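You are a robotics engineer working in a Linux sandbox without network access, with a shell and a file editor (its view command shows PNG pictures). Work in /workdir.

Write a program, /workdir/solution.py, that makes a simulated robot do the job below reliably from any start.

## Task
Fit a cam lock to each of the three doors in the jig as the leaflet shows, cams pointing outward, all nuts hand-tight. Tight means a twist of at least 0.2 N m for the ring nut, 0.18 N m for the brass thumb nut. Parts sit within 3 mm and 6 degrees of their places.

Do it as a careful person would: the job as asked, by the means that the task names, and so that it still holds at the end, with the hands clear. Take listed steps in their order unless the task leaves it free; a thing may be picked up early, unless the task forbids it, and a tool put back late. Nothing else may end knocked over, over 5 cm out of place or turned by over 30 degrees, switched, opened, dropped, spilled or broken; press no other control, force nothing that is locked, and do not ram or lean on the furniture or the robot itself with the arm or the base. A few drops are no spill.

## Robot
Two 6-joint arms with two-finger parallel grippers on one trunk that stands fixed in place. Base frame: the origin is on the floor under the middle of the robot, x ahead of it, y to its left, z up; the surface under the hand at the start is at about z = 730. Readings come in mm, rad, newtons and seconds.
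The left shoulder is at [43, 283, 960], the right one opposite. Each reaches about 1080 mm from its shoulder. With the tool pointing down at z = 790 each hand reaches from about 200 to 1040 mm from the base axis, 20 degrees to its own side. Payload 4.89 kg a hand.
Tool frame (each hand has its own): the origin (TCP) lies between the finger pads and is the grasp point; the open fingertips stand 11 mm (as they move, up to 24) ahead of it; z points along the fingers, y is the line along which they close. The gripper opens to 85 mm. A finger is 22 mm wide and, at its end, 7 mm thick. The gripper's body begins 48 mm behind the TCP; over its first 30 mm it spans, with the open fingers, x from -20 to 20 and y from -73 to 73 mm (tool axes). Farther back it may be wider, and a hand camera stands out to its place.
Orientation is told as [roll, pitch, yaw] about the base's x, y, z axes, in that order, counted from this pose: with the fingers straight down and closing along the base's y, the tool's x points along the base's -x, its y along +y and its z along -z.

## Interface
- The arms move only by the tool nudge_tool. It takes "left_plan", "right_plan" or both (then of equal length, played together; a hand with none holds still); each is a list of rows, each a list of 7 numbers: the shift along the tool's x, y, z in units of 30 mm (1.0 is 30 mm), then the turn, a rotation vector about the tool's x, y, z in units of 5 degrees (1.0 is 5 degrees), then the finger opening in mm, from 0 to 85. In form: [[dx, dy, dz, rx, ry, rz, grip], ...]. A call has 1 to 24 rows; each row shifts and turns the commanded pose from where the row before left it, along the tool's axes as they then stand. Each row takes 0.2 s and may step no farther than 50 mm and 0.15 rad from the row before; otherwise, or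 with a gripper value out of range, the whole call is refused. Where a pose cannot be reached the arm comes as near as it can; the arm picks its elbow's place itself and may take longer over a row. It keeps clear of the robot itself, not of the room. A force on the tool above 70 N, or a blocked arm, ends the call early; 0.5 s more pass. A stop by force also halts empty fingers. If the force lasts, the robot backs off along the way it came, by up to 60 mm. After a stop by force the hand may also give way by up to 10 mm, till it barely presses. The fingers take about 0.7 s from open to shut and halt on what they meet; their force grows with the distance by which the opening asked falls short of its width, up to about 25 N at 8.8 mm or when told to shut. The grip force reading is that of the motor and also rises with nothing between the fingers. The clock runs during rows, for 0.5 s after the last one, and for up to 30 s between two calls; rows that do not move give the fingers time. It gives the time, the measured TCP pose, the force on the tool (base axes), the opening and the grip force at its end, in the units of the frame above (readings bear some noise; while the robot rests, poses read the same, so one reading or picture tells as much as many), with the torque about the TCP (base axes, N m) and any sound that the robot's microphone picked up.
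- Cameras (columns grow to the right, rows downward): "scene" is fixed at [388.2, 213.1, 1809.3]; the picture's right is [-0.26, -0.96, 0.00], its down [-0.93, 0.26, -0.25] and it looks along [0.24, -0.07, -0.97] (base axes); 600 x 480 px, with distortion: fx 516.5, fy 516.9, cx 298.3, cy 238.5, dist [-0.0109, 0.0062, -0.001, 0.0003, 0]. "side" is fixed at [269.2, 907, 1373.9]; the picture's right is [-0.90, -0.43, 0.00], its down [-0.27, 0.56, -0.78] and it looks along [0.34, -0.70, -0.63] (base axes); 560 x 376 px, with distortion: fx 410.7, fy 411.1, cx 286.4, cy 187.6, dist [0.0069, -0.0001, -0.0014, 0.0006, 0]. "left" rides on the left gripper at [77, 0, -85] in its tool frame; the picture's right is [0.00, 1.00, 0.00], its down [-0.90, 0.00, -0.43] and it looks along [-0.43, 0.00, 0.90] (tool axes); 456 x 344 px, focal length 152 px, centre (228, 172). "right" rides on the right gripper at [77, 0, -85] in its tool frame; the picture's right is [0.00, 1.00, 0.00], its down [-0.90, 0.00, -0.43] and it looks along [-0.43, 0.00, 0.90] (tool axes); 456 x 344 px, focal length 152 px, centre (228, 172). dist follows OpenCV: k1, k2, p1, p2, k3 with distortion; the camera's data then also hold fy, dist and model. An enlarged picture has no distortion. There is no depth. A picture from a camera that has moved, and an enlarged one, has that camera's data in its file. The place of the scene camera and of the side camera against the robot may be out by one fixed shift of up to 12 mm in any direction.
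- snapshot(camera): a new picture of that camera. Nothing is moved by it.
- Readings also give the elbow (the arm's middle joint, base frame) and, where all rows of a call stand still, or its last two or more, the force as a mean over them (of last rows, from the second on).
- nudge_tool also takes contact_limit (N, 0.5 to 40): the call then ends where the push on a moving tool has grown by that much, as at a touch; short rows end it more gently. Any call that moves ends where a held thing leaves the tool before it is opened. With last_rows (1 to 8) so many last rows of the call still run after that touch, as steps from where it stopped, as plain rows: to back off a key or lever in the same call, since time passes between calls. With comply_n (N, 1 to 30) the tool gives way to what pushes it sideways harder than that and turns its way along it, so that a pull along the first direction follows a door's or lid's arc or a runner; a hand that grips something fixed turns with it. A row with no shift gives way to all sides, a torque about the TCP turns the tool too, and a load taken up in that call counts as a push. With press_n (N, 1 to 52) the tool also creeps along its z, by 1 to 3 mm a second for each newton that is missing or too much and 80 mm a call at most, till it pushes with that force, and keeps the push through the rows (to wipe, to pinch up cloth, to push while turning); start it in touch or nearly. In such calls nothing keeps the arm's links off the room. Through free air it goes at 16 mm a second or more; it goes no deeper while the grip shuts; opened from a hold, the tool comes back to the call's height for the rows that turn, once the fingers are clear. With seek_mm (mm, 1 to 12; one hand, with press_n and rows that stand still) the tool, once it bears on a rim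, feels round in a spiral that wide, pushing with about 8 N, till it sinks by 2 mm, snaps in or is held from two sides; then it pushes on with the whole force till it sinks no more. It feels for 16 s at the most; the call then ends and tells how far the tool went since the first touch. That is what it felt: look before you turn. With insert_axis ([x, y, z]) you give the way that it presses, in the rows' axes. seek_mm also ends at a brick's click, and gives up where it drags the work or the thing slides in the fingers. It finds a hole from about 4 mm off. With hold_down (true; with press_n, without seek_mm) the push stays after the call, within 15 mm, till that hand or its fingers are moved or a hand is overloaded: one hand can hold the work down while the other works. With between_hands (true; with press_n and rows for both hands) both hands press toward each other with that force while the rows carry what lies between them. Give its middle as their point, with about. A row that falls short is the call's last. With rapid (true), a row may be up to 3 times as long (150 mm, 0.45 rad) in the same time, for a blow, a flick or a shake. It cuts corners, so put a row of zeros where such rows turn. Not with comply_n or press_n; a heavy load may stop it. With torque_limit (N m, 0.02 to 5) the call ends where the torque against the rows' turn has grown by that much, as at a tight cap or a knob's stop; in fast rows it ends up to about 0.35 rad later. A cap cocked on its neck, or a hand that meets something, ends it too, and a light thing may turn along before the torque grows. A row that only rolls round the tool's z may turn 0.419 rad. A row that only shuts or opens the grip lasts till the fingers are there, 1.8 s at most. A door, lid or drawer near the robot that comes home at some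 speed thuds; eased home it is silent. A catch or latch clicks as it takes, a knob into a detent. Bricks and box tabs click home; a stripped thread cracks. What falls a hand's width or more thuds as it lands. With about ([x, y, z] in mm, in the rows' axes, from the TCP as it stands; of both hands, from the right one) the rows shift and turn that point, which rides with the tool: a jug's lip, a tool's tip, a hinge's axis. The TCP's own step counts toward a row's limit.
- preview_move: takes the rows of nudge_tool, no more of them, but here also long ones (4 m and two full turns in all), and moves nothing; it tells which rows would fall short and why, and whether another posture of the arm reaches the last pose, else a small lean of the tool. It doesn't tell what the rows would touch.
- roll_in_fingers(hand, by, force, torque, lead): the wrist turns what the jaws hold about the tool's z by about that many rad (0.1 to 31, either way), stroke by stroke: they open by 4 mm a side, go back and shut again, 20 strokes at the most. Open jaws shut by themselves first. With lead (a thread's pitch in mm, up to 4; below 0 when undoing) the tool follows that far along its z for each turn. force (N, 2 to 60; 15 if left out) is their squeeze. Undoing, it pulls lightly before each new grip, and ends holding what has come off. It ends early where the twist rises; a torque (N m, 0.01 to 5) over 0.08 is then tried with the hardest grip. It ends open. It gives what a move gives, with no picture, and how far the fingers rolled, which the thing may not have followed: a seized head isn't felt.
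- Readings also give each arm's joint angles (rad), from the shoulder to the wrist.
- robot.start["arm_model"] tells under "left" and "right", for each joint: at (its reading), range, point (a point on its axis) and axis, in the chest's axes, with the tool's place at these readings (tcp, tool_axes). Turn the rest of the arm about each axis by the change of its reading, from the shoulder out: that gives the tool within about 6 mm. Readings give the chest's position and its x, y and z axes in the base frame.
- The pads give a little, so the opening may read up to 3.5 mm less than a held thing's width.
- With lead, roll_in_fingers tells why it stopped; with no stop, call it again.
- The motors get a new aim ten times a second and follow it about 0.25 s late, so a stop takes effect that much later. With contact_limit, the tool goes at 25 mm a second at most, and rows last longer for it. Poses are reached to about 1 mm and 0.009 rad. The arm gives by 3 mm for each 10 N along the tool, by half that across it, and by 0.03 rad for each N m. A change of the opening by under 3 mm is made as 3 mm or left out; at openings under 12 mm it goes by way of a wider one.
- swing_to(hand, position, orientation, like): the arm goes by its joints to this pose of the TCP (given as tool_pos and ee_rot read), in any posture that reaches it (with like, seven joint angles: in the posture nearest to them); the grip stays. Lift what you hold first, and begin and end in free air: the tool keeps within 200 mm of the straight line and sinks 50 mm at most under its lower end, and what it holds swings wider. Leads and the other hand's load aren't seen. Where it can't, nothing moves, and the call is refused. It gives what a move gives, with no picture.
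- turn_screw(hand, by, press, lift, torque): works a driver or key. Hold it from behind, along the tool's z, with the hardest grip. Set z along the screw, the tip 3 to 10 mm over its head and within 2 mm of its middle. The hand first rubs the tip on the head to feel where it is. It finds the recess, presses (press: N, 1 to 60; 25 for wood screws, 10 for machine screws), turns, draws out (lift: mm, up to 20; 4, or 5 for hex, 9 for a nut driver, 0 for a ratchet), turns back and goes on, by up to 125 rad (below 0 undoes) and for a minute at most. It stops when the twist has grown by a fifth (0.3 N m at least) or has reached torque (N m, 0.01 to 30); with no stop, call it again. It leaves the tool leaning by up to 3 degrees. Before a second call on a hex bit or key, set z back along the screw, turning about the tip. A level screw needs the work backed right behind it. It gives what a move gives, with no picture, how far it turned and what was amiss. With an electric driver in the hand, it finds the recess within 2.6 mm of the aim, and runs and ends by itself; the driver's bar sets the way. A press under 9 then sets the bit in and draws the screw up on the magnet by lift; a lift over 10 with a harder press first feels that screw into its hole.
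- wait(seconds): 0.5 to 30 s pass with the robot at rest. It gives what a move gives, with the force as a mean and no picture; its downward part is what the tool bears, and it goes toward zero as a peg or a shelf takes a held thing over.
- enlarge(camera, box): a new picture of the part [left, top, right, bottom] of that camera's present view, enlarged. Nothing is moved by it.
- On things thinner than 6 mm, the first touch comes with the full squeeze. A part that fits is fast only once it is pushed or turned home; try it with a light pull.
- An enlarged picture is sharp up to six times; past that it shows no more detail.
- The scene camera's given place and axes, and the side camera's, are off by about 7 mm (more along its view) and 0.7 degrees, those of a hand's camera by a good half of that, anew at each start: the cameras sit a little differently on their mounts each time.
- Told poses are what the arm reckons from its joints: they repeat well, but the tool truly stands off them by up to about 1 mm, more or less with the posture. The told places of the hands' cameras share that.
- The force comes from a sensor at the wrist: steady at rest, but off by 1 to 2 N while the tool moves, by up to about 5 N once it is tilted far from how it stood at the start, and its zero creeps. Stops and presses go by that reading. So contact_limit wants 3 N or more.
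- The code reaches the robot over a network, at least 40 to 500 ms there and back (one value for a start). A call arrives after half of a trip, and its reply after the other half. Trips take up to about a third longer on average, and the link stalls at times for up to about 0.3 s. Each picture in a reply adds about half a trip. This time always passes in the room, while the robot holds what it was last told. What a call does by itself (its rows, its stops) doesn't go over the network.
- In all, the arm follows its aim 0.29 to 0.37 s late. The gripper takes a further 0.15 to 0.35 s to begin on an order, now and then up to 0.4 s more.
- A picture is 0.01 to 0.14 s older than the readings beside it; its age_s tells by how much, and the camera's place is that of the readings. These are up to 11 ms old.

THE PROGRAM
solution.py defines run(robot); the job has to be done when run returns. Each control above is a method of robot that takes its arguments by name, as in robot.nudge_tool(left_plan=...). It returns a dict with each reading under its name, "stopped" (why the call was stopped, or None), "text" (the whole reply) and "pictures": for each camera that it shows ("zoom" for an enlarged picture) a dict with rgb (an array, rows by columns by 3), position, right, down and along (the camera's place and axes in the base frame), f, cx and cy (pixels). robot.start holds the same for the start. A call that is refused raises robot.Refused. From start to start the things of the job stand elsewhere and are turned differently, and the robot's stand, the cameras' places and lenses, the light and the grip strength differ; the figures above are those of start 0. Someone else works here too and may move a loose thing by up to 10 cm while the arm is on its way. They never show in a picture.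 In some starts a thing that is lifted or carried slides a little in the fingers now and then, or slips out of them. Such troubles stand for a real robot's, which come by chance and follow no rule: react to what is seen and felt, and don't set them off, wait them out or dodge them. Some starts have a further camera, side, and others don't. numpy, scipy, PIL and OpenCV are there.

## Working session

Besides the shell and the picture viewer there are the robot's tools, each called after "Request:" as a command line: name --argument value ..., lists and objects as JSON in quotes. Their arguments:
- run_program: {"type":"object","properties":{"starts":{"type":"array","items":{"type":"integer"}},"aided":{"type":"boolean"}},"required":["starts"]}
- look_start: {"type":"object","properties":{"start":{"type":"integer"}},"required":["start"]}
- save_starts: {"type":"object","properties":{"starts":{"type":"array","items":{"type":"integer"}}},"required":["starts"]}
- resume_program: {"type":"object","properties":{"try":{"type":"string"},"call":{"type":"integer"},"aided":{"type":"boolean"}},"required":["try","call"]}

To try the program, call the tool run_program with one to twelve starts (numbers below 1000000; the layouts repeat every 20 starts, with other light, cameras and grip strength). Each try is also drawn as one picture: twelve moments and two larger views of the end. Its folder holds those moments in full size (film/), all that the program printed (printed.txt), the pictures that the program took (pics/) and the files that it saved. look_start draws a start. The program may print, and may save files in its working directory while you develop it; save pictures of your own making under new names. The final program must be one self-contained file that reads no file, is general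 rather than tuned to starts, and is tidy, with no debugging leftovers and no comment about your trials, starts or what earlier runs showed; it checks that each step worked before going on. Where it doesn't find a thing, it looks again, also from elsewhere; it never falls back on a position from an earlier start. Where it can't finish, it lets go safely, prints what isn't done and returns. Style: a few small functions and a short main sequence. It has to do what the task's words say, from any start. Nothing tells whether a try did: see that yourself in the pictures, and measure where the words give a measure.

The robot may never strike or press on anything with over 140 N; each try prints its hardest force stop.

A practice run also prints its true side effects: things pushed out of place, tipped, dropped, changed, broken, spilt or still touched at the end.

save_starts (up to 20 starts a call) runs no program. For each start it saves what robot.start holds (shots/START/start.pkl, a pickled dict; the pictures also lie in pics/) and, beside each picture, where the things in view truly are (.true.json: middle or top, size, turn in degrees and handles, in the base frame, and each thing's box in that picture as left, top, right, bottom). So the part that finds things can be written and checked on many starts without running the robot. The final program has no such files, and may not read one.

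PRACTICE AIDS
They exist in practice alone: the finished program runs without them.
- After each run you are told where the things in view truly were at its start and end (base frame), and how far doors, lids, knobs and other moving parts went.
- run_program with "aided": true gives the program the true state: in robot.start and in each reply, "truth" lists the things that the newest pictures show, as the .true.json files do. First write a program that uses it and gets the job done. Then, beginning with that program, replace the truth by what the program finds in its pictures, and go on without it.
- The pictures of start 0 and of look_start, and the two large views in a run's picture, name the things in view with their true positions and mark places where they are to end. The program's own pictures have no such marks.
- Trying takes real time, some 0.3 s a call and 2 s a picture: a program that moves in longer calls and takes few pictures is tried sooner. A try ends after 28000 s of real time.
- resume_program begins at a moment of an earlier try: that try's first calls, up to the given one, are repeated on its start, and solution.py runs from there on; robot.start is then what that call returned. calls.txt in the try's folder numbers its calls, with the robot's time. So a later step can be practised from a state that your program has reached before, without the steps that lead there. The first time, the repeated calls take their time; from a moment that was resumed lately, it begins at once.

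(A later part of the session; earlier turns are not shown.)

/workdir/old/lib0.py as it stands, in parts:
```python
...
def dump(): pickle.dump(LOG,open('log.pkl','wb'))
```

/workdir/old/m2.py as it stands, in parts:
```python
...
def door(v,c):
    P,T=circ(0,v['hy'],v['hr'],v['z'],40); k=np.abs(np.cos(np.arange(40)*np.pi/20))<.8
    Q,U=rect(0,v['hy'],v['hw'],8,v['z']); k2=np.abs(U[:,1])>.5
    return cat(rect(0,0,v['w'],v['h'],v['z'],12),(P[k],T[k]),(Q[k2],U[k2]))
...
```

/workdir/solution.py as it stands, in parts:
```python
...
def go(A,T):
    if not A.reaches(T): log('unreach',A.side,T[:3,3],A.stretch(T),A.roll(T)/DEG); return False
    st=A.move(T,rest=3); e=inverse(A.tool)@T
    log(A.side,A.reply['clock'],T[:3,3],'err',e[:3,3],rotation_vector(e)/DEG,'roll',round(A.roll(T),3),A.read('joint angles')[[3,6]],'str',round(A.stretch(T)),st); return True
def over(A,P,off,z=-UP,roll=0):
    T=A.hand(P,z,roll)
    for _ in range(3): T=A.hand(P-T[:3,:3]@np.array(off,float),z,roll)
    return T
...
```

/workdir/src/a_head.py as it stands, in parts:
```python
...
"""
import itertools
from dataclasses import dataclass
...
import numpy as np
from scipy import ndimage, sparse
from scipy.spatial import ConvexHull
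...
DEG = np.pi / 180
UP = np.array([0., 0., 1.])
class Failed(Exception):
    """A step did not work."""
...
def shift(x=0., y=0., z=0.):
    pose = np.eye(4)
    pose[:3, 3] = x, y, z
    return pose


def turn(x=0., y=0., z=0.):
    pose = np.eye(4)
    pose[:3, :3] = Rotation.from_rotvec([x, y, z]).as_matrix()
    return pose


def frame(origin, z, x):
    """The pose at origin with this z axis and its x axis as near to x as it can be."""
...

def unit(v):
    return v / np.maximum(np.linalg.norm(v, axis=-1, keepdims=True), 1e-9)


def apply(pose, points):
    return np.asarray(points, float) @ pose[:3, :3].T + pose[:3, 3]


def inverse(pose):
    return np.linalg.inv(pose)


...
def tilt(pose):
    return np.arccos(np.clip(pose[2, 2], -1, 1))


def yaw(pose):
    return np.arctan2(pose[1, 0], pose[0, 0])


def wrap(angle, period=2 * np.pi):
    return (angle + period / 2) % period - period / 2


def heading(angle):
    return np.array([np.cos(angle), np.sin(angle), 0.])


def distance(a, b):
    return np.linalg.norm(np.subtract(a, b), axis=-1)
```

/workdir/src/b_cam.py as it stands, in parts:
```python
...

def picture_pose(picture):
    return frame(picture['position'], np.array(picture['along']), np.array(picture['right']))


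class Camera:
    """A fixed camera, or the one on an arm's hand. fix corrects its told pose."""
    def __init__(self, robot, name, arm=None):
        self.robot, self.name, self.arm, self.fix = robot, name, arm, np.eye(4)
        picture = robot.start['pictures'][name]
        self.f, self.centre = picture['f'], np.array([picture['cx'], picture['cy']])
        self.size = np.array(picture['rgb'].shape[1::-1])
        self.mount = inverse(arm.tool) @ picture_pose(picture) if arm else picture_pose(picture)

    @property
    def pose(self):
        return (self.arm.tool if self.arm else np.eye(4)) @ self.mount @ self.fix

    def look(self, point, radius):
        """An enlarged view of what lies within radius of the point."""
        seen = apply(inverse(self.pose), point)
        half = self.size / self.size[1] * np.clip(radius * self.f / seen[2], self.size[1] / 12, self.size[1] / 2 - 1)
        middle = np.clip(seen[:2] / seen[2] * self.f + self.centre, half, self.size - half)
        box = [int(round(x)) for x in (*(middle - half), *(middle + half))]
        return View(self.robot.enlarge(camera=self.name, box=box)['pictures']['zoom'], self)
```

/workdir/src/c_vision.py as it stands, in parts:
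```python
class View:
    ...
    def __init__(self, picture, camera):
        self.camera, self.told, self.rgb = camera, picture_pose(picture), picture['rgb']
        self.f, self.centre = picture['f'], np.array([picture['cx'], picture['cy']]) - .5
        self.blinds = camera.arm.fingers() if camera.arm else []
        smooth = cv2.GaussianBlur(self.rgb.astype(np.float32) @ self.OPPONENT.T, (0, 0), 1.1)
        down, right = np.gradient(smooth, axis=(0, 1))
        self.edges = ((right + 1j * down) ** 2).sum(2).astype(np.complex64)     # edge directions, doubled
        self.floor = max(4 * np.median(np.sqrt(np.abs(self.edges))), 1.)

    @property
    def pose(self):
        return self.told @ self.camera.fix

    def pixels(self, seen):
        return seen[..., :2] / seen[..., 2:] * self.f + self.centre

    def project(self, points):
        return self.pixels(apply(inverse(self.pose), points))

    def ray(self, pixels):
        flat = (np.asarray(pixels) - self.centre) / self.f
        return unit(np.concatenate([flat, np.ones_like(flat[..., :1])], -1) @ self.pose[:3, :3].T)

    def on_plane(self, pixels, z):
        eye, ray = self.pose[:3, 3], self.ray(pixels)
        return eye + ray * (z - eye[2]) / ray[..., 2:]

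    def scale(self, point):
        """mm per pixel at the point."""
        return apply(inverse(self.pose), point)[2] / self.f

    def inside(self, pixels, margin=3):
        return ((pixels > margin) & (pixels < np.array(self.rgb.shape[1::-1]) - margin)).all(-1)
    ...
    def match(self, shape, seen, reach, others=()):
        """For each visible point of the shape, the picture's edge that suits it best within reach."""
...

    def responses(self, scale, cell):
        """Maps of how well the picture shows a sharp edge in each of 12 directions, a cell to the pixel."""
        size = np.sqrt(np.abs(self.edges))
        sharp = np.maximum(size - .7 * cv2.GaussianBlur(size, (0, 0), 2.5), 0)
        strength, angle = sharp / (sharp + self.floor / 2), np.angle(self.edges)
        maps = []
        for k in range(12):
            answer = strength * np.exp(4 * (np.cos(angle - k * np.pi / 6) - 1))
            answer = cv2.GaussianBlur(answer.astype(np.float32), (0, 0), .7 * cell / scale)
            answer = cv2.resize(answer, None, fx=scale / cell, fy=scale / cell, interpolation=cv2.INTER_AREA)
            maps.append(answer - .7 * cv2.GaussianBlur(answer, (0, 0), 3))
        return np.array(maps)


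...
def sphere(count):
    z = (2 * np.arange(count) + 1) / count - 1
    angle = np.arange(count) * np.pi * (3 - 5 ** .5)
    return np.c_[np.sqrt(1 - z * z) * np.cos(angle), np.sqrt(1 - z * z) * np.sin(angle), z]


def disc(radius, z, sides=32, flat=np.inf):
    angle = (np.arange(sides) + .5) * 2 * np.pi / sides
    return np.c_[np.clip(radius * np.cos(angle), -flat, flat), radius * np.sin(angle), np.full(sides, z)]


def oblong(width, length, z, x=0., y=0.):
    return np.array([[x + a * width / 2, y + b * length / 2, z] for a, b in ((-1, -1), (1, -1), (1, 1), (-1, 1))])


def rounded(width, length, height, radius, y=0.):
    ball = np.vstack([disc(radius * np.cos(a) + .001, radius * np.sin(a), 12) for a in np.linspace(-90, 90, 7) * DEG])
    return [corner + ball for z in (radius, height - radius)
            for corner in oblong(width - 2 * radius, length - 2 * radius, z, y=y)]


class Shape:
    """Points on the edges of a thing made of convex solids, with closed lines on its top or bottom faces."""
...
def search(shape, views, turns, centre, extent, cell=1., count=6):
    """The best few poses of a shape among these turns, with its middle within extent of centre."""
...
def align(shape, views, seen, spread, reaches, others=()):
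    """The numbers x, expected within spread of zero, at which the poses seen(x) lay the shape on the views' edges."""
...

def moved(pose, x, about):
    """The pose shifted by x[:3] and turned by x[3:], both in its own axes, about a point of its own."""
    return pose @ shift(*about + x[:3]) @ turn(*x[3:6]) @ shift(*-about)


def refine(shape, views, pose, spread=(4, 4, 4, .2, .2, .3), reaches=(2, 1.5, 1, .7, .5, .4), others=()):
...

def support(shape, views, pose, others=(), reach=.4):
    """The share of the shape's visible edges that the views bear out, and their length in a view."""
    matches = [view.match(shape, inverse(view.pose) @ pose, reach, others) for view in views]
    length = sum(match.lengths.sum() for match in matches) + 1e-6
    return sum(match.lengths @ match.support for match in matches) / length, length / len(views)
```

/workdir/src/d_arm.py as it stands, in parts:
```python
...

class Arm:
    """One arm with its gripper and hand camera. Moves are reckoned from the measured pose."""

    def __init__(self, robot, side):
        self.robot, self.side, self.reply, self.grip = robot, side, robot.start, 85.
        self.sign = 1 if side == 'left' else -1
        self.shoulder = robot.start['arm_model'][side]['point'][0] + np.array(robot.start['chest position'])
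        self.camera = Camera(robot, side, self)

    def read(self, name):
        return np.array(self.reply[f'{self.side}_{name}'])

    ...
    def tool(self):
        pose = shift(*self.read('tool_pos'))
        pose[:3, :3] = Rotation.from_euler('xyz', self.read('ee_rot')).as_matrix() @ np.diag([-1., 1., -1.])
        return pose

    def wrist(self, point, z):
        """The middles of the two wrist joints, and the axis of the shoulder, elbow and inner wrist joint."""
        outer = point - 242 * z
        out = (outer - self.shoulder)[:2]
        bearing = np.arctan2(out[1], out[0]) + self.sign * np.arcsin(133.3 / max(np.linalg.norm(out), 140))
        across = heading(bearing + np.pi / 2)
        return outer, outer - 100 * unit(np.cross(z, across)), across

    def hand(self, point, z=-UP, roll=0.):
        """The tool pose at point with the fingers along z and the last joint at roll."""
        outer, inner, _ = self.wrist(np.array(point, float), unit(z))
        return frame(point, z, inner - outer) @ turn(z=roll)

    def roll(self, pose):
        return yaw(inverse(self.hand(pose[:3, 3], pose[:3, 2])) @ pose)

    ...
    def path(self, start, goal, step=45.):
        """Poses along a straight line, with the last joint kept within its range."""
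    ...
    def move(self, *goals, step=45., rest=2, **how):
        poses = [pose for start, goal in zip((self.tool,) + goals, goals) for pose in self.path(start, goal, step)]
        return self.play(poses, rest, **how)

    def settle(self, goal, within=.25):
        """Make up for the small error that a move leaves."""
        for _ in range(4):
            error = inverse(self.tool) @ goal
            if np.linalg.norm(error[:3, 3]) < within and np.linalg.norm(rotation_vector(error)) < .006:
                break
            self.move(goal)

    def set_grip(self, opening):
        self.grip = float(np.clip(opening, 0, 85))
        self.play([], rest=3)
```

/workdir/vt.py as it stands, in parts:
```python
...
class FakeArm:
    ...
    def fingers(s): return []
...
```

View /workdir/tmp/m.png

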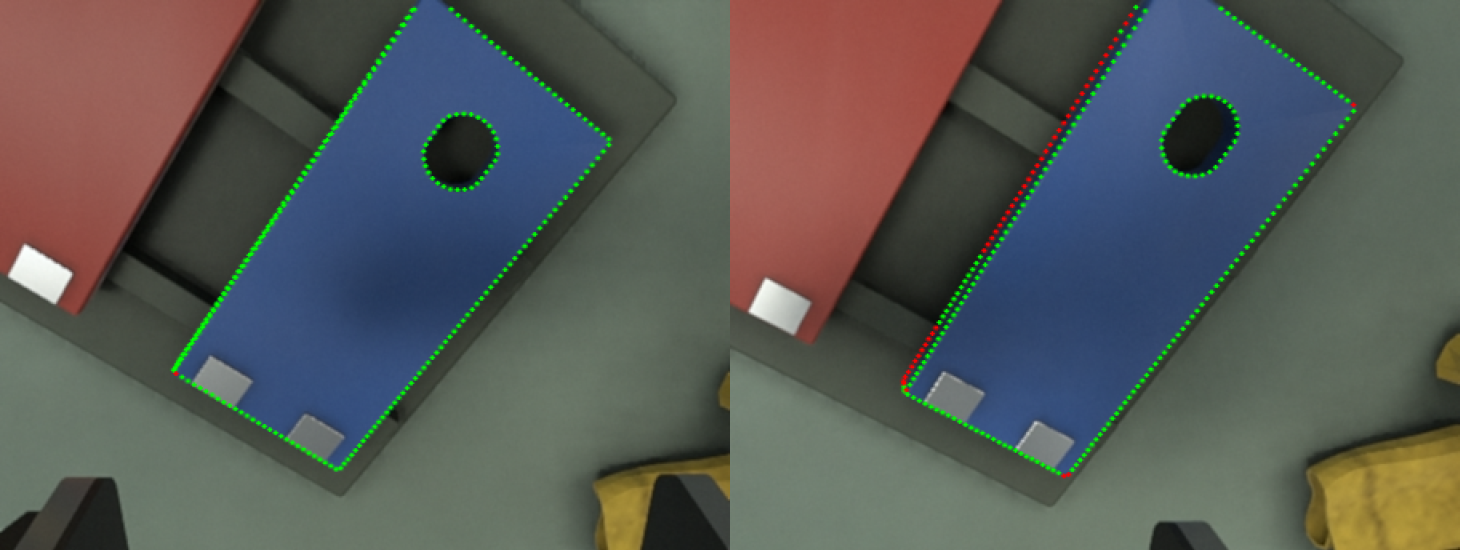

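```bash
cd /workdir && python3 - <<'E'
s=open('src/c_vision.py').read()
a=s.index('def moved('); b=s.index('def support(')
s=s[:a]+'''def refine(shape, views, pose, spread=(4, 4, 4, .2, .2, .3), reaches=(2, 1.5, 1, .7, .5, .4), others=(), axes=None):
    """The pose near this one that suits the views best. spread: likely shifts and turns, in axes or else its own."""
    axes = pose if axes is None else axes
    pivot = frame(apply(pose, shape.middle), axes[:3, 2], axes[:3, 0])
    cameras, rest = [inverse(view.pose) for view in views], inverse(pivot) @ pose

    def moved(x):
        return pivot @ shift(*x[:3]) @ turn(*x[3:]) @ rest
    return moved(align(shape, views, lambda x: cameras @ moved(x), spread, reaches, others))


'''+s[b:]
s=s.replace('''        self.camera, self.told, self.rgb = camera, picture_pose(picture), picture['rgb']
''','''        self.camera, self.told, self.rgb = camera, camera.told(picture), picture['rgb']
''')
s=s.replace('''    def responses(self, scale, cell):
        """Maps of how well the picture shows a sharp edge in each of 12 directions, a cell to the pixel."""
        size = np.sqrt(np.abs(self.edges))
        sharp = np.maximum(size - .7 * cv2.GaussianBlur(size, (0, 0), 2.5), 0)
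        strength, angle = sharp / (sharp + self.floor / 2), np.angle(self.edges)
        maps = []
        for k in range(12):
            answer = strength * np.exp(4 * (np.cos(angle - k * np.pi / 6) - 1))
            answer = cv2.GaussianBlur(answer.astype(np.float32), (0, 0), .7 * cell / scale)
            answer = cv2.resize(answer, None, fx=scale / cell, fy=scale / cell, interpolation=cv2.INTER_AREA)
            maps.append(answer - .7 * cv2.GaussianBlur(answer, (0, 0), 3))
        return np.array(maps)
''','''    def sharp_edges(self, least=0.):
        size = np.sqrt(np.abs(self.edges))
        sharp = np.maximum(size - .7 * blur(size, 2.5) - least * self.floor, 0)
        return sharp / (sharp + self.floor / 2), np.angle(self.edges)

    def responses(self, scale, cell):
        """Maps of how well the picture shows a sharp edge in each of 12 directions, a cell to the pixel."""
        strength, angle = self.sharp_edges()
        maps = []
        for k in range(12):
            answer = blur(strength * np.exp(4 * (np.cos(angle - k * np.pi / 6) - 1)), .7 * cell / scale)
            answer = cv2.resize(answer, None, fx=scale / cell, fy=scale / cell, interpolation=cv2.INTER_AREA)
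            maps.append(answer - .7 * blur(answer, 3))
        return np.array(maps)

    def spots(self, point):
        """Places at the point's height where edges of many directions crowd together, as on a small part."""
        (strength, angle), scale = self.sharp_edges(.25), self.scale(point)
        every, *one_way = (blur(strength * share, 7 / scale) for share in (1, np.cos(angle), np.sin(angle)))
        crowd = (every - np.hypot(*one_way)) / scale
        peaks = np.argwhere((crowd == ndimage.maximum_filter(crowd, int(16 / scale))) & (crowd > .15))
        return self.on_plane(peaks[:, ::-1], point[2])

    def colours(self):
        """Hue in degrees and saturation of each pixel."""
        return cv2.split(cv2.cvtColor(blur(self.rgb, .7) / 255, cv2.COLOR_RGB2HSV))[:2]

    def colours_at(self, point, radius):
        rows, columns = np.indices(self.rgb.shape[:2])
        near = distance(np.dstack([columns, rows]), self.project(point)) < radius / self.scale(point)
        return [channel[near] for channel in self.colours()]

    def blobs(self, hue, within, saturation, z):
        """Area and middle of each patch of a colour, taken to lie at the height z."""
        hues, saturations = self.colours()
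        mask = (np.abs(wrap(hues - hue, 360)) < within) & (saturations > saturation)
        _, _, stats, middles = cv2.connectedComponentsWithStats(ndimage.binary_opening(mask).astype(np.uint8))
        return [(area * self.scale(point) ** 2, point) for area, point in zip(stats[1:, 4], self.on_plane(middles[1:], z))]
''')
s=s.replace('''        smooth = cv2.GaussianBlur(self.rgb.astype(np.float32) @ self.OPPONENT.T, (0, 0), 1.1)
        down, right = np.gradient(smooth, axis=(0, 1))
''','''        down, right = np.gradient(blur(self.rgb @ self.OPPONENT.T, 1.1), axis=(0, 1))
''')
s=s.replace("self.blinds = camera.arm.fingers() if camera.arm else []","self.blinds = camera.arm.blinds() if camera.arm else []")
open('src/c_vision.py','w').write(s)

s=open('src/b_cam.py').read()
s=s.replace('''def picture_pose(picture):''','''def blur(image, sigma):
    return cv2.GaussianBlur(image.astype(np.float32), (0, 0), sigma)


def picture_pose(picture):''')
s=s.replace('''        self.mount = inverse(arm.tool) @ picture_pose(picture) if arm else picture_pose(picture)

    @property
    def pose(self):
        return (self.arm.tool if self.arm else np.eye(4)) @ self.mount @ self.fix
''','''        self.mounts = []
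        self.told(picture)

    @property
    def carrier(self):
        return self.arm.tool if self.arm else np.eye(4)

    def told(self, picture):
        """The told pose of a picture, steadied by the arm's own reading."""
        self.mounts.append(inverse(self.carrier) @ picture_pose(picture))
        return self.carrier @ mean_pose([self.mounts[-1], mean_pose(self.mounts)])
''').replace("seen = apply(inverse(self.pose), point)","seen = apply(inverse(self.carrier @ mean_pose(self.mounts) @ self.fix), point)")
open('src/b_cam.py','w').write(s)

s=open('src/a_head.py').read()
s=s.replace('''def unit(v):''','''def mean_pose(poses):
    mean = np.mean(poses, 0)
    return frame(mean[:3, 3], mean[:3, 2], mean[:3, 0])


def unit(v):''').replace('from scipy import ndimage, sparse','from scipy import ndimage')
open('src/a_head.py','w').write(s)

s=open('src/d_arm.py').read()
s=s.replace('''class Arm:''','''def fingertip(opening):
    """How far the fingertips stand ahead of the TCP."""
    return np.sqrt(57.5 ** 2 - (opening / 2 - 5.5) ** 2) - 33


def block(low, high, spacing):
    """Points all over the faces of a box."""
    axes = [np.linspace(a, b, int(np.ceil((b - a) / spacing)) + 1) for a, b in zip(low, high)]
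    points = np.stack(np.meshgrid(*axes), -1).reshape(-1, 3)
    return points[((points == low) | (points == high)).any(1)]


PALM = np.vstack([block((-22, -66, -95), (22, 66, -46), 7), block((-44, -44, -300), (44, 44, -78), 11),
                  block((44, -28, -125), (105, 28, -62), 7)])


@functools.lru_cache(None)
def hand_points(opening, width):
    """Points on the hand, in the tool frame, with the room that its fingers sweep in closing on this width."""
    tip = fingertip(width)
    finger = np.vstack([block((-11, width / 2 + 2, tip - 24), (11, opening / 2 + 7, tip), 2.5),
                        block((-20, width / 2, -48), (20, opening / 2 + 30, tip - 24), 6)])
    return np.vstack([finger, finger * [1, -1, 1], PALM])


class Arm:''')
s=s.replace('''        self.camera = Camera(robot, side, self)
''','''        self.camera = Camera(robot, side, self)
        self.part, self.held = None, None       # the part in its fingers, and its pose in the tool frame
''')
s=s.replace('''    def wrist(self''','''    @property
    def width(self):
        return float(self.read('gripper_width'))

    def blinds(self):
        """The planes of the finger pads, which hide things from the camera."""
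        half, tip = self.width / 2, fingertip(min(self.width, 85))
        pads = [block((-11, half + .3, tip - 38), (11, half + 7.5, tip), 99) * [1, side, 1] for side in (1, -1)]
        return [ConvexHull(apply(self.tool, pad)).equations for pad in pads]

    def body(self, pose, opening, width):
        """Points on the hand and the wrist with the tool at pose."""
        inner = self.wrist(pose[:3, 3], pose[:3, 2])[1]
        return np.vstack([apply(pose, hand_points(opening, width)), inner + 80 * sphere(60)])

    def wrist(self''')
open('src/d_arm.py','w').write(s)
s=open('src/a_head.py').read().replace('import itertools','import functools\nimport itertools'); open('src/a_head.py','w').write(s)
E
cat > src/e_parts.py <<'E'


# ---------------------------------------------------------------- the things of the job

def turns(tilts, step, spins=(0,)):
    """Turns that tip the z axis by these angles to all sides, step apart, each with these spins (degrees)."""
    return [turn(*heading(side) * tip * DEG) @ turn(z=spin * DEG) for tip in tilts for spin in spins
            for side in np.linspace(0, 2 * np.pi, int(360 * np.sin(tip * DEG) / step) + 1, endpoint=False)]


def level(spins):
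    return turns([0], 1, spins)


@dataclass(eq=False)
class Kind:
    """A kind of part. Its frame lies in its foot, with z up and x across the faces by which it is gripped."""
    name: str
    shape: Shape
    turns: list         # the ways it may lie
    width: float        # between the gripped faces
    period: float       # degrees between equal grips about its axis
    tips: float         # height of the fingertips over its foot
    seat: tuple         # its place in the frame of a pocket
    near: float         # the least support in close views
    far: float          # the least support in a view from afar


BARREL = Kind('lock barrel', Shape([[disc(9, 0), disc(11.5, 2), disc(11.5, 4)],
                                    [disc(9, 4, flat=8), disc(9, 23.5, flat=8), disc(7.5, 25, flat=6.5)],
                                    [oblong(7.5, 7.5, 25), oblong(7.5, 7.5, 32)],
                                    [disc(2.9, 32, 16), disc(2.9, 42.5, 16), disc(2, 44, 16)]]),
              level(range(0, 180, 15)) + turns([18, 35, 52, 67, 83, 98], 9), 16, 180, 7, (0, 0, -4), .26, .26)
DOOR = Kind('door', Shape([[oblong(58, 120, 0), oblong(58, 120, 10)]],
                          tops=[disc(9.35, 10, flat=8.35) - [0, 36, 0]], spacing=2.),
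            level(range(0, 360, 4)), 58, 180, 2, (0, 36, 0), .35, .3)
RING = Kind('ring nut', Shape([[disc(15, 0, 6), disc(15, 9, 6)]], tops=[disc(9.45, 9)], bottoms=[disc(9.45, 0)]),
            turns([0, 15, 30, 45], 15, range(0, 60, 12)), 26, 60, 2, (0, 0, 10), .32, .43)
CAM = Kind('cam', Shape([rounded(20, 20, 8, 2.1), rounded(13.7, 30, 3, 1.4, y=-22.6)],
                        tops=[oblong(8.6, 8.6, 8), oblong(12.2, 27, 3.01, y=-23.6)], bottoms=[oblong(8.6, 8.6, 0)]),
           level(range(0, 360, 6)), 20, 180, .5, (0, 0, 21), .33, .46)
THUMB = Kind('thumb nut', Shape([[disc(12.2, 0), disc(13, 12)]], tops=[disc(3.3, 12, 16)], bottoms=[disc(3.3, 0, 16)]),
             turns([0, 15, 30, 45, 60, 75, 90], 15), 26, 30, 2.5, (0, 0, 29), .32, .3)

STATIONS = (-100., 0., 100.)
JIG = Shape([], tops=[line for x in STATIONS for line in (oblong(30, 30, .5, x, 22), oblong(50, 8, .5, x, -72),
                                                          disc(13.2, 0) + [x, -36, 0])], spacing=2.)
JIG_BLOCKS = ([oblong(310, 156, 0)] + [oblong(28, 7, 5, x, 64) for x in STATIONS]
              + [oblong(6, 14, 5, x + a, b) for x in STATIONS for a in (-33, 33) for b in (-50, 50)])
MAT = Shape([], tops=[oblong(240, 200, 0)], spacing=4.)
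LEAFLET = Shape([], tops=[oblong(420, 297, 0, y=148.5)], spacing=6.)


@dataclass(eq=False)
class Part:
    kind: Kind
    pose: np.ndarray
    hue: float = None       # of a door

    @property
    def middle(self):
        return apply(self.pose, self.kind.shape.middle)

    @property
    def points(self):
        return apply(self.pose, self.kind.shape.points)

    @property
    def planes(self):
        return self.kind.shape.planes(self.pose)


def best_fit(shape, views, guesses, others=(), reach=.4, **how):
    """The best of the refined guesses, and its support."""
    poses = [refine(shape, views, guess, others=others, **how) for guess in guesses]
    return max(((pose, support(shape, views, pose, others, reach)) for pose in poses), key=lambda fit: fit[1])


def locate(kind, views, centre, extent, others=()):
    """The part of this kind that close views show near centre, or None."""
    cell = 2. if kind is DOOR else 1.
    pose, backing = best_fit(kind.shape, views, search(kind.shape, views, kind.turns, centre, extent, cell), others,
                             reaches=(2 * cell, 1.5 * cell, 1, .7, .5, .4))
    if kind is BARREL:
        pose, backing = best_fit(kind.shape, views, [pose @ spin for spin in level(range(0, 180, 30))], others,
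                                 reaches=(1, .7, .5, .4))
    return Part(kind, pose) if backing > kind.near else None


def recognise(kind, view, spot):
    """The part of this kind that a view from afar shows at the spot, and its support."""
    hues, saturations = view.colours_at(spot, 10)
    brass, steel = np.mean((np.abs(hues - 45) < 15) & (saturations > .5)), np.mean(saturations < .3)
    if (brass if kind is THUMB else steel) < .3:
        return None, 0.
    extent = min(.8 * kind.shape.radius, 20)
    pose, backing = best_fit(kind.shape, [view], search(kind.shape, [view], kind.turns, spot, (extent, extent, 0), count=4),
                             reach=.6, spread=(3, 3, 3, .1, .1, .3), reaches=(2, 1.5, 1, .7))
    return Part(kind, pose), backing
E
python3 - <<'E'
s=open('/workdir/src/c_vision.py').read()
a=s.index('def support(')
s=s[:a]+'''def support(shape, views, pose, others=(), reach=.4):
    """The share of the shape's visible edges that the views bear out."""
    matches = [view.match(shape, inverse(view.pose) @ pose, reach, others) for view in views]
    return sum(match.lengths @ match.support for match in matches) / (sum(match.lengths.sum() for match in matches) + 5)
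'''
open('/workdir/src/c_vision.py','w').write(s)
E
cat > src/f_bench.py <<'E'


# ---------------------------------------------------------------- the bench

class Relief:
    """The height of what stands on the bench, on a grid of 1 mm."""

    CORNER = np.array([100, -800])

    def __init__(self, table):
        self.heights = np.full((1200, 1800), table, np.float32)
        self.heights[950:] = self.heights[:, :290] = table + 500       # keep off the walls
        self.heights[:, 1490:] = table + 80                             # and off what else lies on the bench

    def add(self, points):
        cells = points[:, :2] - self.CORNER
        low = np.maximum(np.floor(cells.min(0)).astype(int), 0)
        patch = self.heights[low[0]:int(cells[:, 0].max()) + 2, low[1]:int(cells[:, 1].max()) + 2]
        mask = np.zeros(patch.shape, np.uint8)
        cv2.fillConvexPoly(mask, cv2.convexHull(np.rint((cells - low)[:, ::-1]).astype(np.int32)), 1)
        np.maximum(patch, mask * points[:, 2].max(), out=patch, casting='unsafe')

    def widened(self, margin):
        wider = copy.copy(self)
        wider.heights = cv2.dilate(self.heights, cv2.getStructuringElement(cv2.MORPH_ELLIPSE, (2 * margin + 1,) * 2))
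        return wider

    def at(self, points):
        cells = np.clip(np.rint(points[..., :2] - self.CORNER).astype(int), 0, np.array(self.heights.shape) - 1)
        return self.heights[cells[..., 0], cells[..., 1]]

    def clearance(self, points):
        return (points[:, 2] - self.at(points)).min()


class Bench:
    """The two arms, and what is known of the things on the bench."""

    def __init__(self, robot):
        self.robot, self.scene = robot, Camera(robot, 'scene')
        self.arms = [Arm(robot, 'right'), Arm(robot, 'left')]
        self.working = None
        self.table = 730.
        self.jig, self.hues, self.fixtures = None, None, []
        self.loose, self.fitted = [], [{} for _ in STATIONS]

    def seat(self, kind, station):
        return self.jig @ shift(STATIONS[station], -36, 0) @ shift(*kind.seat)

    def parts(self):
        return self.loose + [part for stack in self.fitted for part in stack.values()]

    def relief(self, margin=0, without=None):
        relief = Relief(self.table)
        blocks = [apply(self.jig, corners) for corners in JIG_BLOCKS] if self.jig is not None else []
        for points in self.fixtures + blocks + [apply(part.pose, corners) for part in self.parts() if part is not without
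                                                for corners in part.kind.shape.corners]:
            relief.add(points)
        return relief.widened(margin)

    # -------- getting about

    def spare_height(self, arm, poses, relief):
        """By how much the hand and its load clear the tallest parts and all else that is known, at these poses."""
        spare = np.inf
        for pose in poses:
            points = arm.body(pose, round(arm.width) + 4, round(arm.width))
            if arm.part:
                points = np.vstack([points, apply(pose @ arm.held, arm.part.kind.shape.points)])
            spare = min(spare, relief.clearance(points) - 7, points[:, 2].min() - self.table - 66)
        return spare

    def travel(self, arm, goal):
        """Rise as far as is needed, go across and come down on goal."""
        start, relief = arm.tool, self.relief(8)
        for height in min(start[2, 3], goal[2, 3]) + np.arange(0, 330, 8):
            tops = [shift(z=max(height - pose[2, 3], 0)) @ pose for pose in (start, goal)]
            if self.spare_height(arm, [tops[0]] + arm.path(*tops, 20), relief) >= 0:
                break
        else:
            raise Failed('no clear way')
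        corners = [top for top, end in zip(tops, (start, goal)) if top[2, 3] > end[2, 3]]
        arm.go(*corners, goal)

    def use(self, arm):
        """Clear the bench for this arm, or for the scene camera if it is None."""
        if self.working not in (arm, None):
            self.travel(self.working, self.working.parking)
        self.working = arm

    def close_views(self, arm, point, radius, roll=0., offsets=((45, 70), (-10, 0), (45, -70))):
        """Views of the point from several sides, with the last joint as near to roll as the room allows."""
        self.use(arm)
        relief, choices = self.relief(8), []
        for trial in [roll, *np.arange(-160, 161, 40) * DEG]:
            poses = [arm.over(point, (*offset, 45 + radius), roll=trial) for offset in offsets]
            lifts = [max(-self.spare_height(arm, [pose], relief), 0) for pose in poses]
            poses = [shift(z=lift + .1) @ pose for lift, pose in zip(lifts, poses)]
            choices.append((sum(not arm.reaches(pose) for pose in poses), max(lifts) / 30 + abs(trial - roll), poses))
        poses = [pose for pose in min(choices, key=lambda choice: choice[:2])[2] if arm.reaches(pose)]
        if len(poses) < 2:
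            raise Failed('cannot get a look')
        if distance(poses[-1][:3, 3], arm.tool[:3, 3]) < distance(poses[0][:3, 3], arm.tool[:3, 3]):
            poses.reverse()
        views = []
        for pose in poses:
            self.travel(arm, pose)
            views.append(arm.camera.look(point, radius))
        return views

    # -------- finding things

    def get_bearings(self):
        """Find the jig and what stands about, and make the three cameras agree."""
        for arm in self.arms:
            arm.go(shift(z=max(1000 - arm.tool[2, 3], 0)) @ arm.tool, arm.parking)
        overview = self.scene.look(np.array([650, 150, self.table]), 2000)
        close = self.find_jig(overview)
        self.find_leaflet(overview)
        seen = self.jig
        self.jig = mean_pose([self.calibrate(arm) for arm in self.arms])
        self.table = self.jig[2, 3] - 20
        start = shift(*(self.jig - seen)[:3, 3] @ close.told[:3, :3])
        x = align(JIG, [close], lambda x: [inverse(close.told @ start @ shift(*x[:3]) @ turn(*x[3:])) @ self.jig],
                  (9, 9, 9, .012, .012, .012), (5, 4, 3, 2, 1, .7))
        self.scene.fix = start @ shift(*x[:3]) @ turn(*x[3:])
        self.find_leaflet(overview)
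        self.find_doors(overview)
        self.fixtures += [apply(door.pose, oblong(120, 170, 0)) for door in self.loose]      # their rack
        self.survey()
        self.find_mat(overview)

    def find_jig(self, overview):
        woods = [blob for blob in overview.blobs(35, 14, .2, self.table + 20) if blob[0] > 9000 and 350 < blob[1][0] < 950]
        for _, middle in sorted(woods, key=lambda blob: abs(blob[0] - 48000)):
            view = self.scene.look(middle, 190)
            pose, backing = best_fit(JIG, [view], search(JIG, [view], level(range(0, 360, 2)), middle, (50, 50, 0), 2.),
                                     reach=1.5, spread=(5, 5, .01, .001, .001, .1), reaches=(5, 4, 3, 2, 1.5))
            if backing > .4:
                self.jig = pose
                self.hues = [np.median(wrap(view.colours_at(apply(pose, [x, 22, 0]), 10)[0] - 120, 360) + 120) for x in STATIONS]
                return view
        raise Failed('the jig was not found')

    def find_leaflet(self, overview):
        leaning = [turn(z=side * DEG) @ turn(x=58 * DEG) for side in range(-116, -63, 2)]
        centre = np.array([self.jig[0, 3] + 270, self.jig[1, 3], self.table + 126])
        pose, _ = best_fit(LEAFLET, [overview], search(LEAFLET, [overview], leaning, centre, (120, 120, 0), 5.), reach=4,
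                           spread=(30, 30, 1, .01, .01, .1), reaches=(20, 15, 10, 8, 6, 4), axes=np.eye(4))
        self.fixtures = [apply(pose, oblong(436, 10, 5, y=y)) for y in range(0, 305, 5)]

    def find_mat(self, overview):
        centre = np.r_[np.median([part.middle[:2] for part in self.loose if part.kind is not DOOR], 0), self.table + 8]
        pose, backing = best_fit(MAT, [overview], search(MAT, [overview], level(range(0, 180, 2)), centre, (90, 90, 0), 3.),
                                 reach=3, spread=(5, 5, .01, .001, .001, .05), reaches=(6, 5, 4, 3))
        if backing > .35:
            view = self.scene.look(pose[:3, 3], 170)
            pose = refine(MAT, [view], pose, (3, 3, .01, .001, .001, .02), (4, 3, 2, 1.5))
            self.fixtures.append(apply(pose, oblong(240, 200, 0)))

    def calibrate(self, arm):
        """Correct a hand camera's told pose by views of the jig's marks. Gives the jig's pose."""
        self.use(arm)
        near = min((apply(self.jig, [x, -20, 0]) for x in STATIONS), key=lambda point: distance(point, arm.shoulder))
        middle, across = (2 * near + self.jig[:3, 3]) / 3, arm.wrist(near, -UP)[2]
        self.travel(arm, arm.over(middle, (0, 0, 200)))
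        views = [arm.camera.look(middle, 130)]
        guesses = search(JIG, views, [frame(0 * UP, UP, self.jig[:3, 0]) @ spin for spin in level(range(-3, 4))],
                         apply(self.jig, JIG.middle), (44, 44, 0), 2.)
        rough, _ = best_fit(JIG, views, guesses, reach=1.5, spread=(9, 9, 9, .001, .001, .05), reaches=(5, 4, 3, 2))
        for lean, roll in ((0, 140), (.55, 70), (-.55, 30), (.55, -30), (-.55, -70), (0, -140)):
            pose = arm.over(near, (20, 0, 105), lean * across - UP, roll * DEG)
            if arm.reaches(pose):
                self.travel(arm, pose)
                views.append(arm.camera.look(near, 85))

        def poses(x):
            return shift(*x[:3]) @ turn(*x[3:6]), rough @ shift(*x[6:9]) @ turn(z=x[9])

        def seen(x):
            fix, jig = poses(x)
            return [inverse(view.told @ fix) @ jig for view in views]
        x = align(JIG, views, seen, (5, 5, 5, .01, .01, .01, 9, 9, 9, .03), (12, 10, 8, 7, 6, 5, 4, 3, 2, 1.5, 1, .7, .5, .4))
        arm.camera.fix, jig = poses(x)
        if support(JIG, views, jig) < .4:
            raise Failed(f'the {arm.side} camera does not agree with itself')
        return jig

    def find_doors(self, view):
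        self.loose = [part for part in self.loose if part.kind is not DOOR]
        for hue, stack in zip(self.hues, self.fitted):
            blobs = [blob for blob in view.blobs(hue, 7, .4, self.table + 26) if 2500 < blob[0] < 11000]
            if blobs and DOOR not in stack:
                middle = min(blobs, key=lambda blob: abs(blob[0] - 6500))[1]
                close = self.scene.look(middle, 110)
                guesses = search(DOOR.shape, [close], DOOR.turns, middle - 5 * UP, (36, 36, 0), 2.)
                pose, _ = best_fit(DOOR.shape, [close], guesses, reach=1, spread=(4, 4, .1, .01, .01, .1), reaches=(4, 3, 2, 1))
                self.loose.append(Part(DOOR, pose, hue))

    def missing(self):
        return [kind for kind in (THUMB, RING, CAM, BARREL) if sum(part.kind is kind for part in self.parts()) < 3]

    def survey(self):
        """Find the loose small parts with the scene camera, tile by tile."""
        self.use(None)
        self.loose = [part for part in self.loose if part.kind is DOOR]
        tiles = np.array(list(itertools.product(range(400, 1000, 150), range(-420, 700, 150), [self.table + 15])))
        relief, spots = self.relief(12), []
        for tile in sorted(tiles, key=lambda tile: distance(tile[:2], [650, self.jig[1, 3] - 270])):
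            view = self.scene.look(tile, 130)
            spots = [spot for spot in view.spots(tile) if np.abs(spot - tile).max() < 78]
            for kind in self.missing():
                found = []
                for spot in spots:
                    if relief.at(spot) < self.table + 21 and all(distance(spot, part.points).min() > 9 for part in self.parts()):
                        found.append(recognise(kind, view, spot))
                for part, backing in sorted(found, key=lambda fit: -fit[1]):
                    if backing > kind.far and all(distance(part.middle, other.middle) > 18 for other in self.parts()):
                        self.loose.append(part)
            if not self.missing():
                break
E
python3 - <<'E'
s=open('/workdir/src/d_arm.py').read()
s=s.replace('''    def roll(self, pose):''','''    def over(self, point, offset, z=-UP, roll=0.):
        """The tool pose from which the point lies at offset."""
        pose = self.hand(point, z, roll)
        for _ in range(3):
            pose = self.hand(point - pose[:3, :3] @ offset, z, roll)
        return pose

    def roll(self, pose):''')
s=s.replace('''    def settle(self''','''    def go(self, *goals, **how):
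        """Move through free air."""
        stopped = self.move(*goals, **how)
        if stopped:
            raise Failed(f'the {self.side} arm was stopped: {stopped}')

    def settle(self''').replace('''                break
            self.move(goal)''','''                break
            self.go(goal)''')
s=s.replace('''        self.part, self.held = None''','''        self.parking = self.hand([330, 460 * self.sign, 1000])
        self.part, self.held = None''')
open('/workdir/src/d_arm.py','w').write(s)
s=open('/workdir/src/a_head.py').read().replace('import functools','import copy\nimport functools'); open('/workdir/src/a_head.py','w').write(s)
E
cat > dev.py <<'E'

# ======== DEV ========
import pickle, time, traceback, os
np.set_printoptions(precision=2,suppress=True,linewidth=220)
OUT=open('out.txt','w'); CALLS=[0]; CLOCK=[0]; TRUTH={}
def log(*a):
    print('%d %.0f'%(CALLS[0],CLOCK[0]),*[round(float(x),2) if isinstance(x,(float,np.floating)) else x for x in a],file=OUT,flush=True)
def pp(T): return '%s t%.1f y%.1f'%(T[:3,3],tilt(T)/DEG,yaw(T)/DEG)
def extra(r): return [l for l in r['text'].split('\n') if l.strip() and not l.startswith(('left_','right_','chest','clock','left joints','right joints'))]
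class Spy:
    def __init__(s,robot): s._r=robot; s.start=robot.start; s.Refused=robot.Refused
    def __getattr__(s,name):
        f=getattr(s._r,name)
        def g(**kw):
            CALLS[0]+=1; r=f(**kw); CLOCK[0]=r.get('clock',CLOCK[0])
            if 'truth' in r: TRUTH['last']=r['truth']
            if name!='enlarge' and (r.get('stopped') or name!='nudge_tool' or len(extra(r))>VERB): log('  >',name,{k:v for k,v in kw.items() if 'plan' not in k},r.get('stopped'),extra(r))
            return r
        return g
VERB=0
def truth_near(name,P):
    T=[t for t in TRUTH.get('last',[]) if name in t['name'] and 'jig' not in t['name']]
    if not T: return None
    t=min(T,key=lambda t:distance(t['centre'],P)); return t['centre'],t['yaw'],t['tilt']
def state(arm): return '%s F%s T%s w%.1f/%.0f'%(arm.tool[:3,3],arm.read('wrist_force'),arm.read('ft_torque'),arm.width,arm.read('grasp_force'))
def save_state(bench,name):
    pickle.dump(dict(jig=bench.jig,hues=bench.hues,table=bench.table,fixtures=bench.fixtures,working=bench.working and bench.working.side,
        loose=[(p.kind.name,p.pose,p.hue) for p in bench.loose],fitted=[[(p.kind.name,p.pose,p.hue) for p in st.values()] for st in bench.fitted],
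        cams=[(c.fix,c.mounts,c.f,c.centre,c.size) for c in [bench.scene]+[a.camera for a in bench.arms]]),open('state_%s_%d.pkl'%(name,CALLS[0]),'wb'))
E
cat > build.sh <<'E'
#!/bin/bash
# build.sh [dev files...]: concatenate the sources (and dev add-ons) into solution.py
cd /workdir; cat src/*.py "$@" > solution.py; python3 -m py_compile solution.py && wc -l solution.py
E
chmod +x build.sh
cat > x1.py <<'E'
def run(robot):
    robot=Spy(robot); b=Bench(robot)
    t0=time.process_time()
    b.get_bearings(); log('cpu',time.process_time()-t0)
    log('jig',pp(b.jig),b.hues,len(b.fixtures))
    TRUTH['last']=robot.snapshot(camera='scene')['truth']
    for p in b.loose: log(p.kind.name,p.middle,tilt(p.pose)/DEG,truth_near(p.kind.name,p.middle))
    R,L=b.arms
    R.go(R.hand([500,-100,950],roll=0)); R.set_grip(30)
    from_=L.hand([500,180,960],np.array([0,-1,-.25]),0)
    for T in (L.hand([500,130,960],np.array([0,-1,-.6]),-90*DEG),):
        L.go(T)
        for roll,w in ((0,30),(90,30),(90,68),(180-15,30)):
            R.go(R.hand([500,-100,950],roll=roll*DEG)); R.set_grip(w); R.set_grip(w)
            v=L.camera.look(apply(R.tool,[0,0,-50]),110)
            pickle.dump(dict(rgb=v.rgb,pose=v.pose,f=v.f,c=v.centre,tool=R.tool,w=R.width),open('hand%d_%d.pkl'%(roll,w),'wb'))
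E
./build.sh dev.py x1.py
```

```text
892 solution.py
```

Request:
run_program --starts '[62,66]' --aided true

```text
start 62: the program crashed; ended at 36 s after 19 calls; force stops 0; side effects: none; picture: runs/011_start62/film.png
truly, at the start (base frame, mm): door jig middle [667.0, 210.0, 742.0], turned -90.0 degrees; lock barrel middle [759.0, -35.0, 760.0], turned -141.0 degrees; red pigeonhole door middle [668.0, 541.0, 752.0], turned -78.0 degrees; lock cam middle [696.0, -18.0, 749.0], turned -90.0 degrees; lock barrel middle [757.0, -80.0, 760.0], turned -90.0 degrees; yellow pigeonhole door middle [687.0, 455.0, 752.0], turned -78.0 degrees; lock cam middle [696.0, -80.0, 749.0], turned -90.0 degrees; lock barrel middle [601.0, -221.0, 739.0], turned -6.0 degrees; blue pigeonhole door middle [650.0, 627.0, 752.0], turned -78.0 degrees; lock cam middle [696.0, -142.0, 749.0], turned -90.0 degrees; ring nut middle [722.0, 24.0, 741.0], turned 94.0 degrees; brass thumb nut middle [630.0, 5.0, 744.0], turned -52.0 degrees; ring nut middle [599.0, -126.0, 742.0], turned 47.0 degrees; brass thumb nut middle [572.0, -80.0, 744.0], turned -90.0 degrees; ring nut middle [779.0, -184.0, 740.0], turned -103.0 degrees; brass thumb nut middle [535.0, -173.0, 740.0], turned -153.0 degrees
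truly, at the end (base frame, mm): door jig middle [667.0, 210.0, 742.0], turned -90.0 degrees; lock barrel middle [759.0, -35.0, 760.0], turned -141.0 degrees; red pigeonhole door middle [668.0, 541.0, 752.0], turned -78.0 degrees; lock cam middle [696.0, -18.0, 749.0], turned -90.0 degrees; lock barrel middle [757.0, -80.0, 760.0], turned -90.0 degrees; yellow pigeonhole door middle [687.0, 455.0, 752.0], turned -78.0 degrees; lock cam middle [696.0, -80.0, 749.0], turned -90.0 degrees; lock barrel middle [601.0, -221.0, 739.0], turned -6.0 degrees; blue pigeonhole door middle [650.0, 627.0, 752.0], turned -78.0 degrees; lock cam middle [696.0, -142.0, 749.0], turned -90.0 degrees; ring nut middle [722.0, 24.0, 741.0], turned 94.0 degrees; brass thumb nut middle [630.0, 5.0, 744.0], turned -52.0 degrees; ring nut middle [599.0, -126.0, 742.0], turned 47.0 degrees; brass thumb nut middle [572.0, -80.0, 744.0], turned -90.0 degrees; ring nut middle [779.0, -184.0, 740.0], turned -103.0 degrees; brass thumb nut middle [535.0, -173.0, 740.0], turned -153.0 degrees
Traceback (most recent call last):
  File "solution.py", line 880, in run
    b.get_bearings(); log('cpu',time.process_time()-t0)
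    ~~~~~~~~~~~~~~^^
  File "solution.py", line 747, in get_bearings
    self.jig = mean_pose([self.calibrate(arm) for arm in self.arms])
                          ~~~~~~~~~~~~~~^^^^^
  File "solution.py", line 789, in calibrate
    self.use(arm)
    ~~~~~~~~^^^^^
  File "solution.py", line 714, in use
    self.travel(self.working, self.working.parking)
    ~~~~~~~~~~~^^^^^^^^^^^^^^^^^^^^^^^^^^^^^^^^^^^^
  File "solution.py", line 707, in travel
    raise Failed('no clear way')
<run_path>.Failed: no clear way

start 66: the program crashed; ended at 40 s after 19 calls; force stops 0; side effects: none; picture: runs/011_start66/film.png
truly, at the start (base frame, mm): door jig middle [565.0, 201.0, 742.0], turned 166.0 degrees; lock barrel middle [508.0, -62.0, 760.0], turned 113.0 degrees; red pigeonhole door middle [622.0, 498.0, 752.0], turned -81.0 degrees; lock cam middle [646.0, -68.0, 749.0], turned -90.0 degrees; lock barrel middle [528.0, 13.0, 739.0], turned 176.0 degrees; yellow pigeonhole door middle [636.0, 411.0, 752.0], turned -81.0 degrees; lock cam middle [646.0, -130.0, 749.0], turned -90.0 degrees; lock barrel middle [768.0, -178.0, 738.0], turned -5.0 degrees; blue pigeonhole door middle [607.0, 584.0, 752.0], turned -81.0 degrees; lock cam middle [646.0, -192.0, 749.0], turned -90.0 degrees; ring nut middle [577.0, -68.0, 742.0], turned -90.0 degrees; brass thumb nut middle [504.0, -14.0, 736.0], turned 52.0 degrees; ring nut middle [577.0, -130.0, 742.0], turned -90.0 degrees; brass thumb nut middle [520.0, -116.0, 744.0], turned 84.0 degrees; ring nut middle [675.0, -228.0, 742.0], turned -89.0 degrees; brass thumb nut middle [582.0, -236.0, 741.0], turned -103.0 degrees
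truly, at the end (base frame, mm): door jig middle [565.0, 201.0, 742.0], turned 166.0 degrees; lock barrel middle [508.0, -62.0, 760.0], turned 113.0 degrees; red pigeonhole door middle [622.0, 498.0, 752.0], turned -81.0 degrees; lock cam middle [646.0, -68.0, 749.0], turned -90.0 degrees; lock barrel middle [528.0, 13.0, 739.0], turned 176.0 degrees; yellow pigeonhole door middle [636.0, 411.0, 752.0], turned -81.0 degrees; lock cam middle [646.0, -130.0, 749.0], turned -90.0 degrees; lock barrel middle [768.0, -178.0, 738.0], turned -5.0 degrees; blue pigeonhole door middle [607.0, 584.0, 752.0], turned -81.0 degrees; lock cam middle [646.0, -192.0, 749.0], turned -90.0 degrees; ring nut middle [577.0, -68.0, 742.0], turned -90.0 degrees; brass thumb nut middle [504.0, -14.0, 736.0], turned 52.0 degrees; ring nut middle [577.0, -130.0, 742.0], turned -90.0 degrees; brass thumb nut middle [520.0, -116.0, 744.0], turned 84.0 degrees; ring nut middle [675.0, -228.0, 742.0], turned -89.0 degrees; brass thumb nut middle [582.0, -236.0, 741.0], turned -103.0 degrees
Traceback (most recent call last):
  File "solution.py", line 880, in run
    b.get_bearings(); log('cpu',time.process_time()-t0)
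    ~~~~~~~~~~~~~~^^
  File "solution.py", line 747, in get_bearings
    self.jig = mean_pose([self.calibrate(arm) for arm in self.arms])
                          ~~~~~~~~~~~~~~^^^^^
  File "solution.py", line 789, in calibrate
    self.use(arm)
    ~~~~~~~~^^^^^
  File "solution.py", line 714, in use
    self.travel(self.working, self.working.parking)
    ~~~~~~~~~~~^^^^^^^^^^^^^^^^^^^^^^^^^^^^^^^^^^^^
  File "solution.py", line 707, in travel
    raise Failed('no clear way')
<run_path>.Failed: no clear way
```

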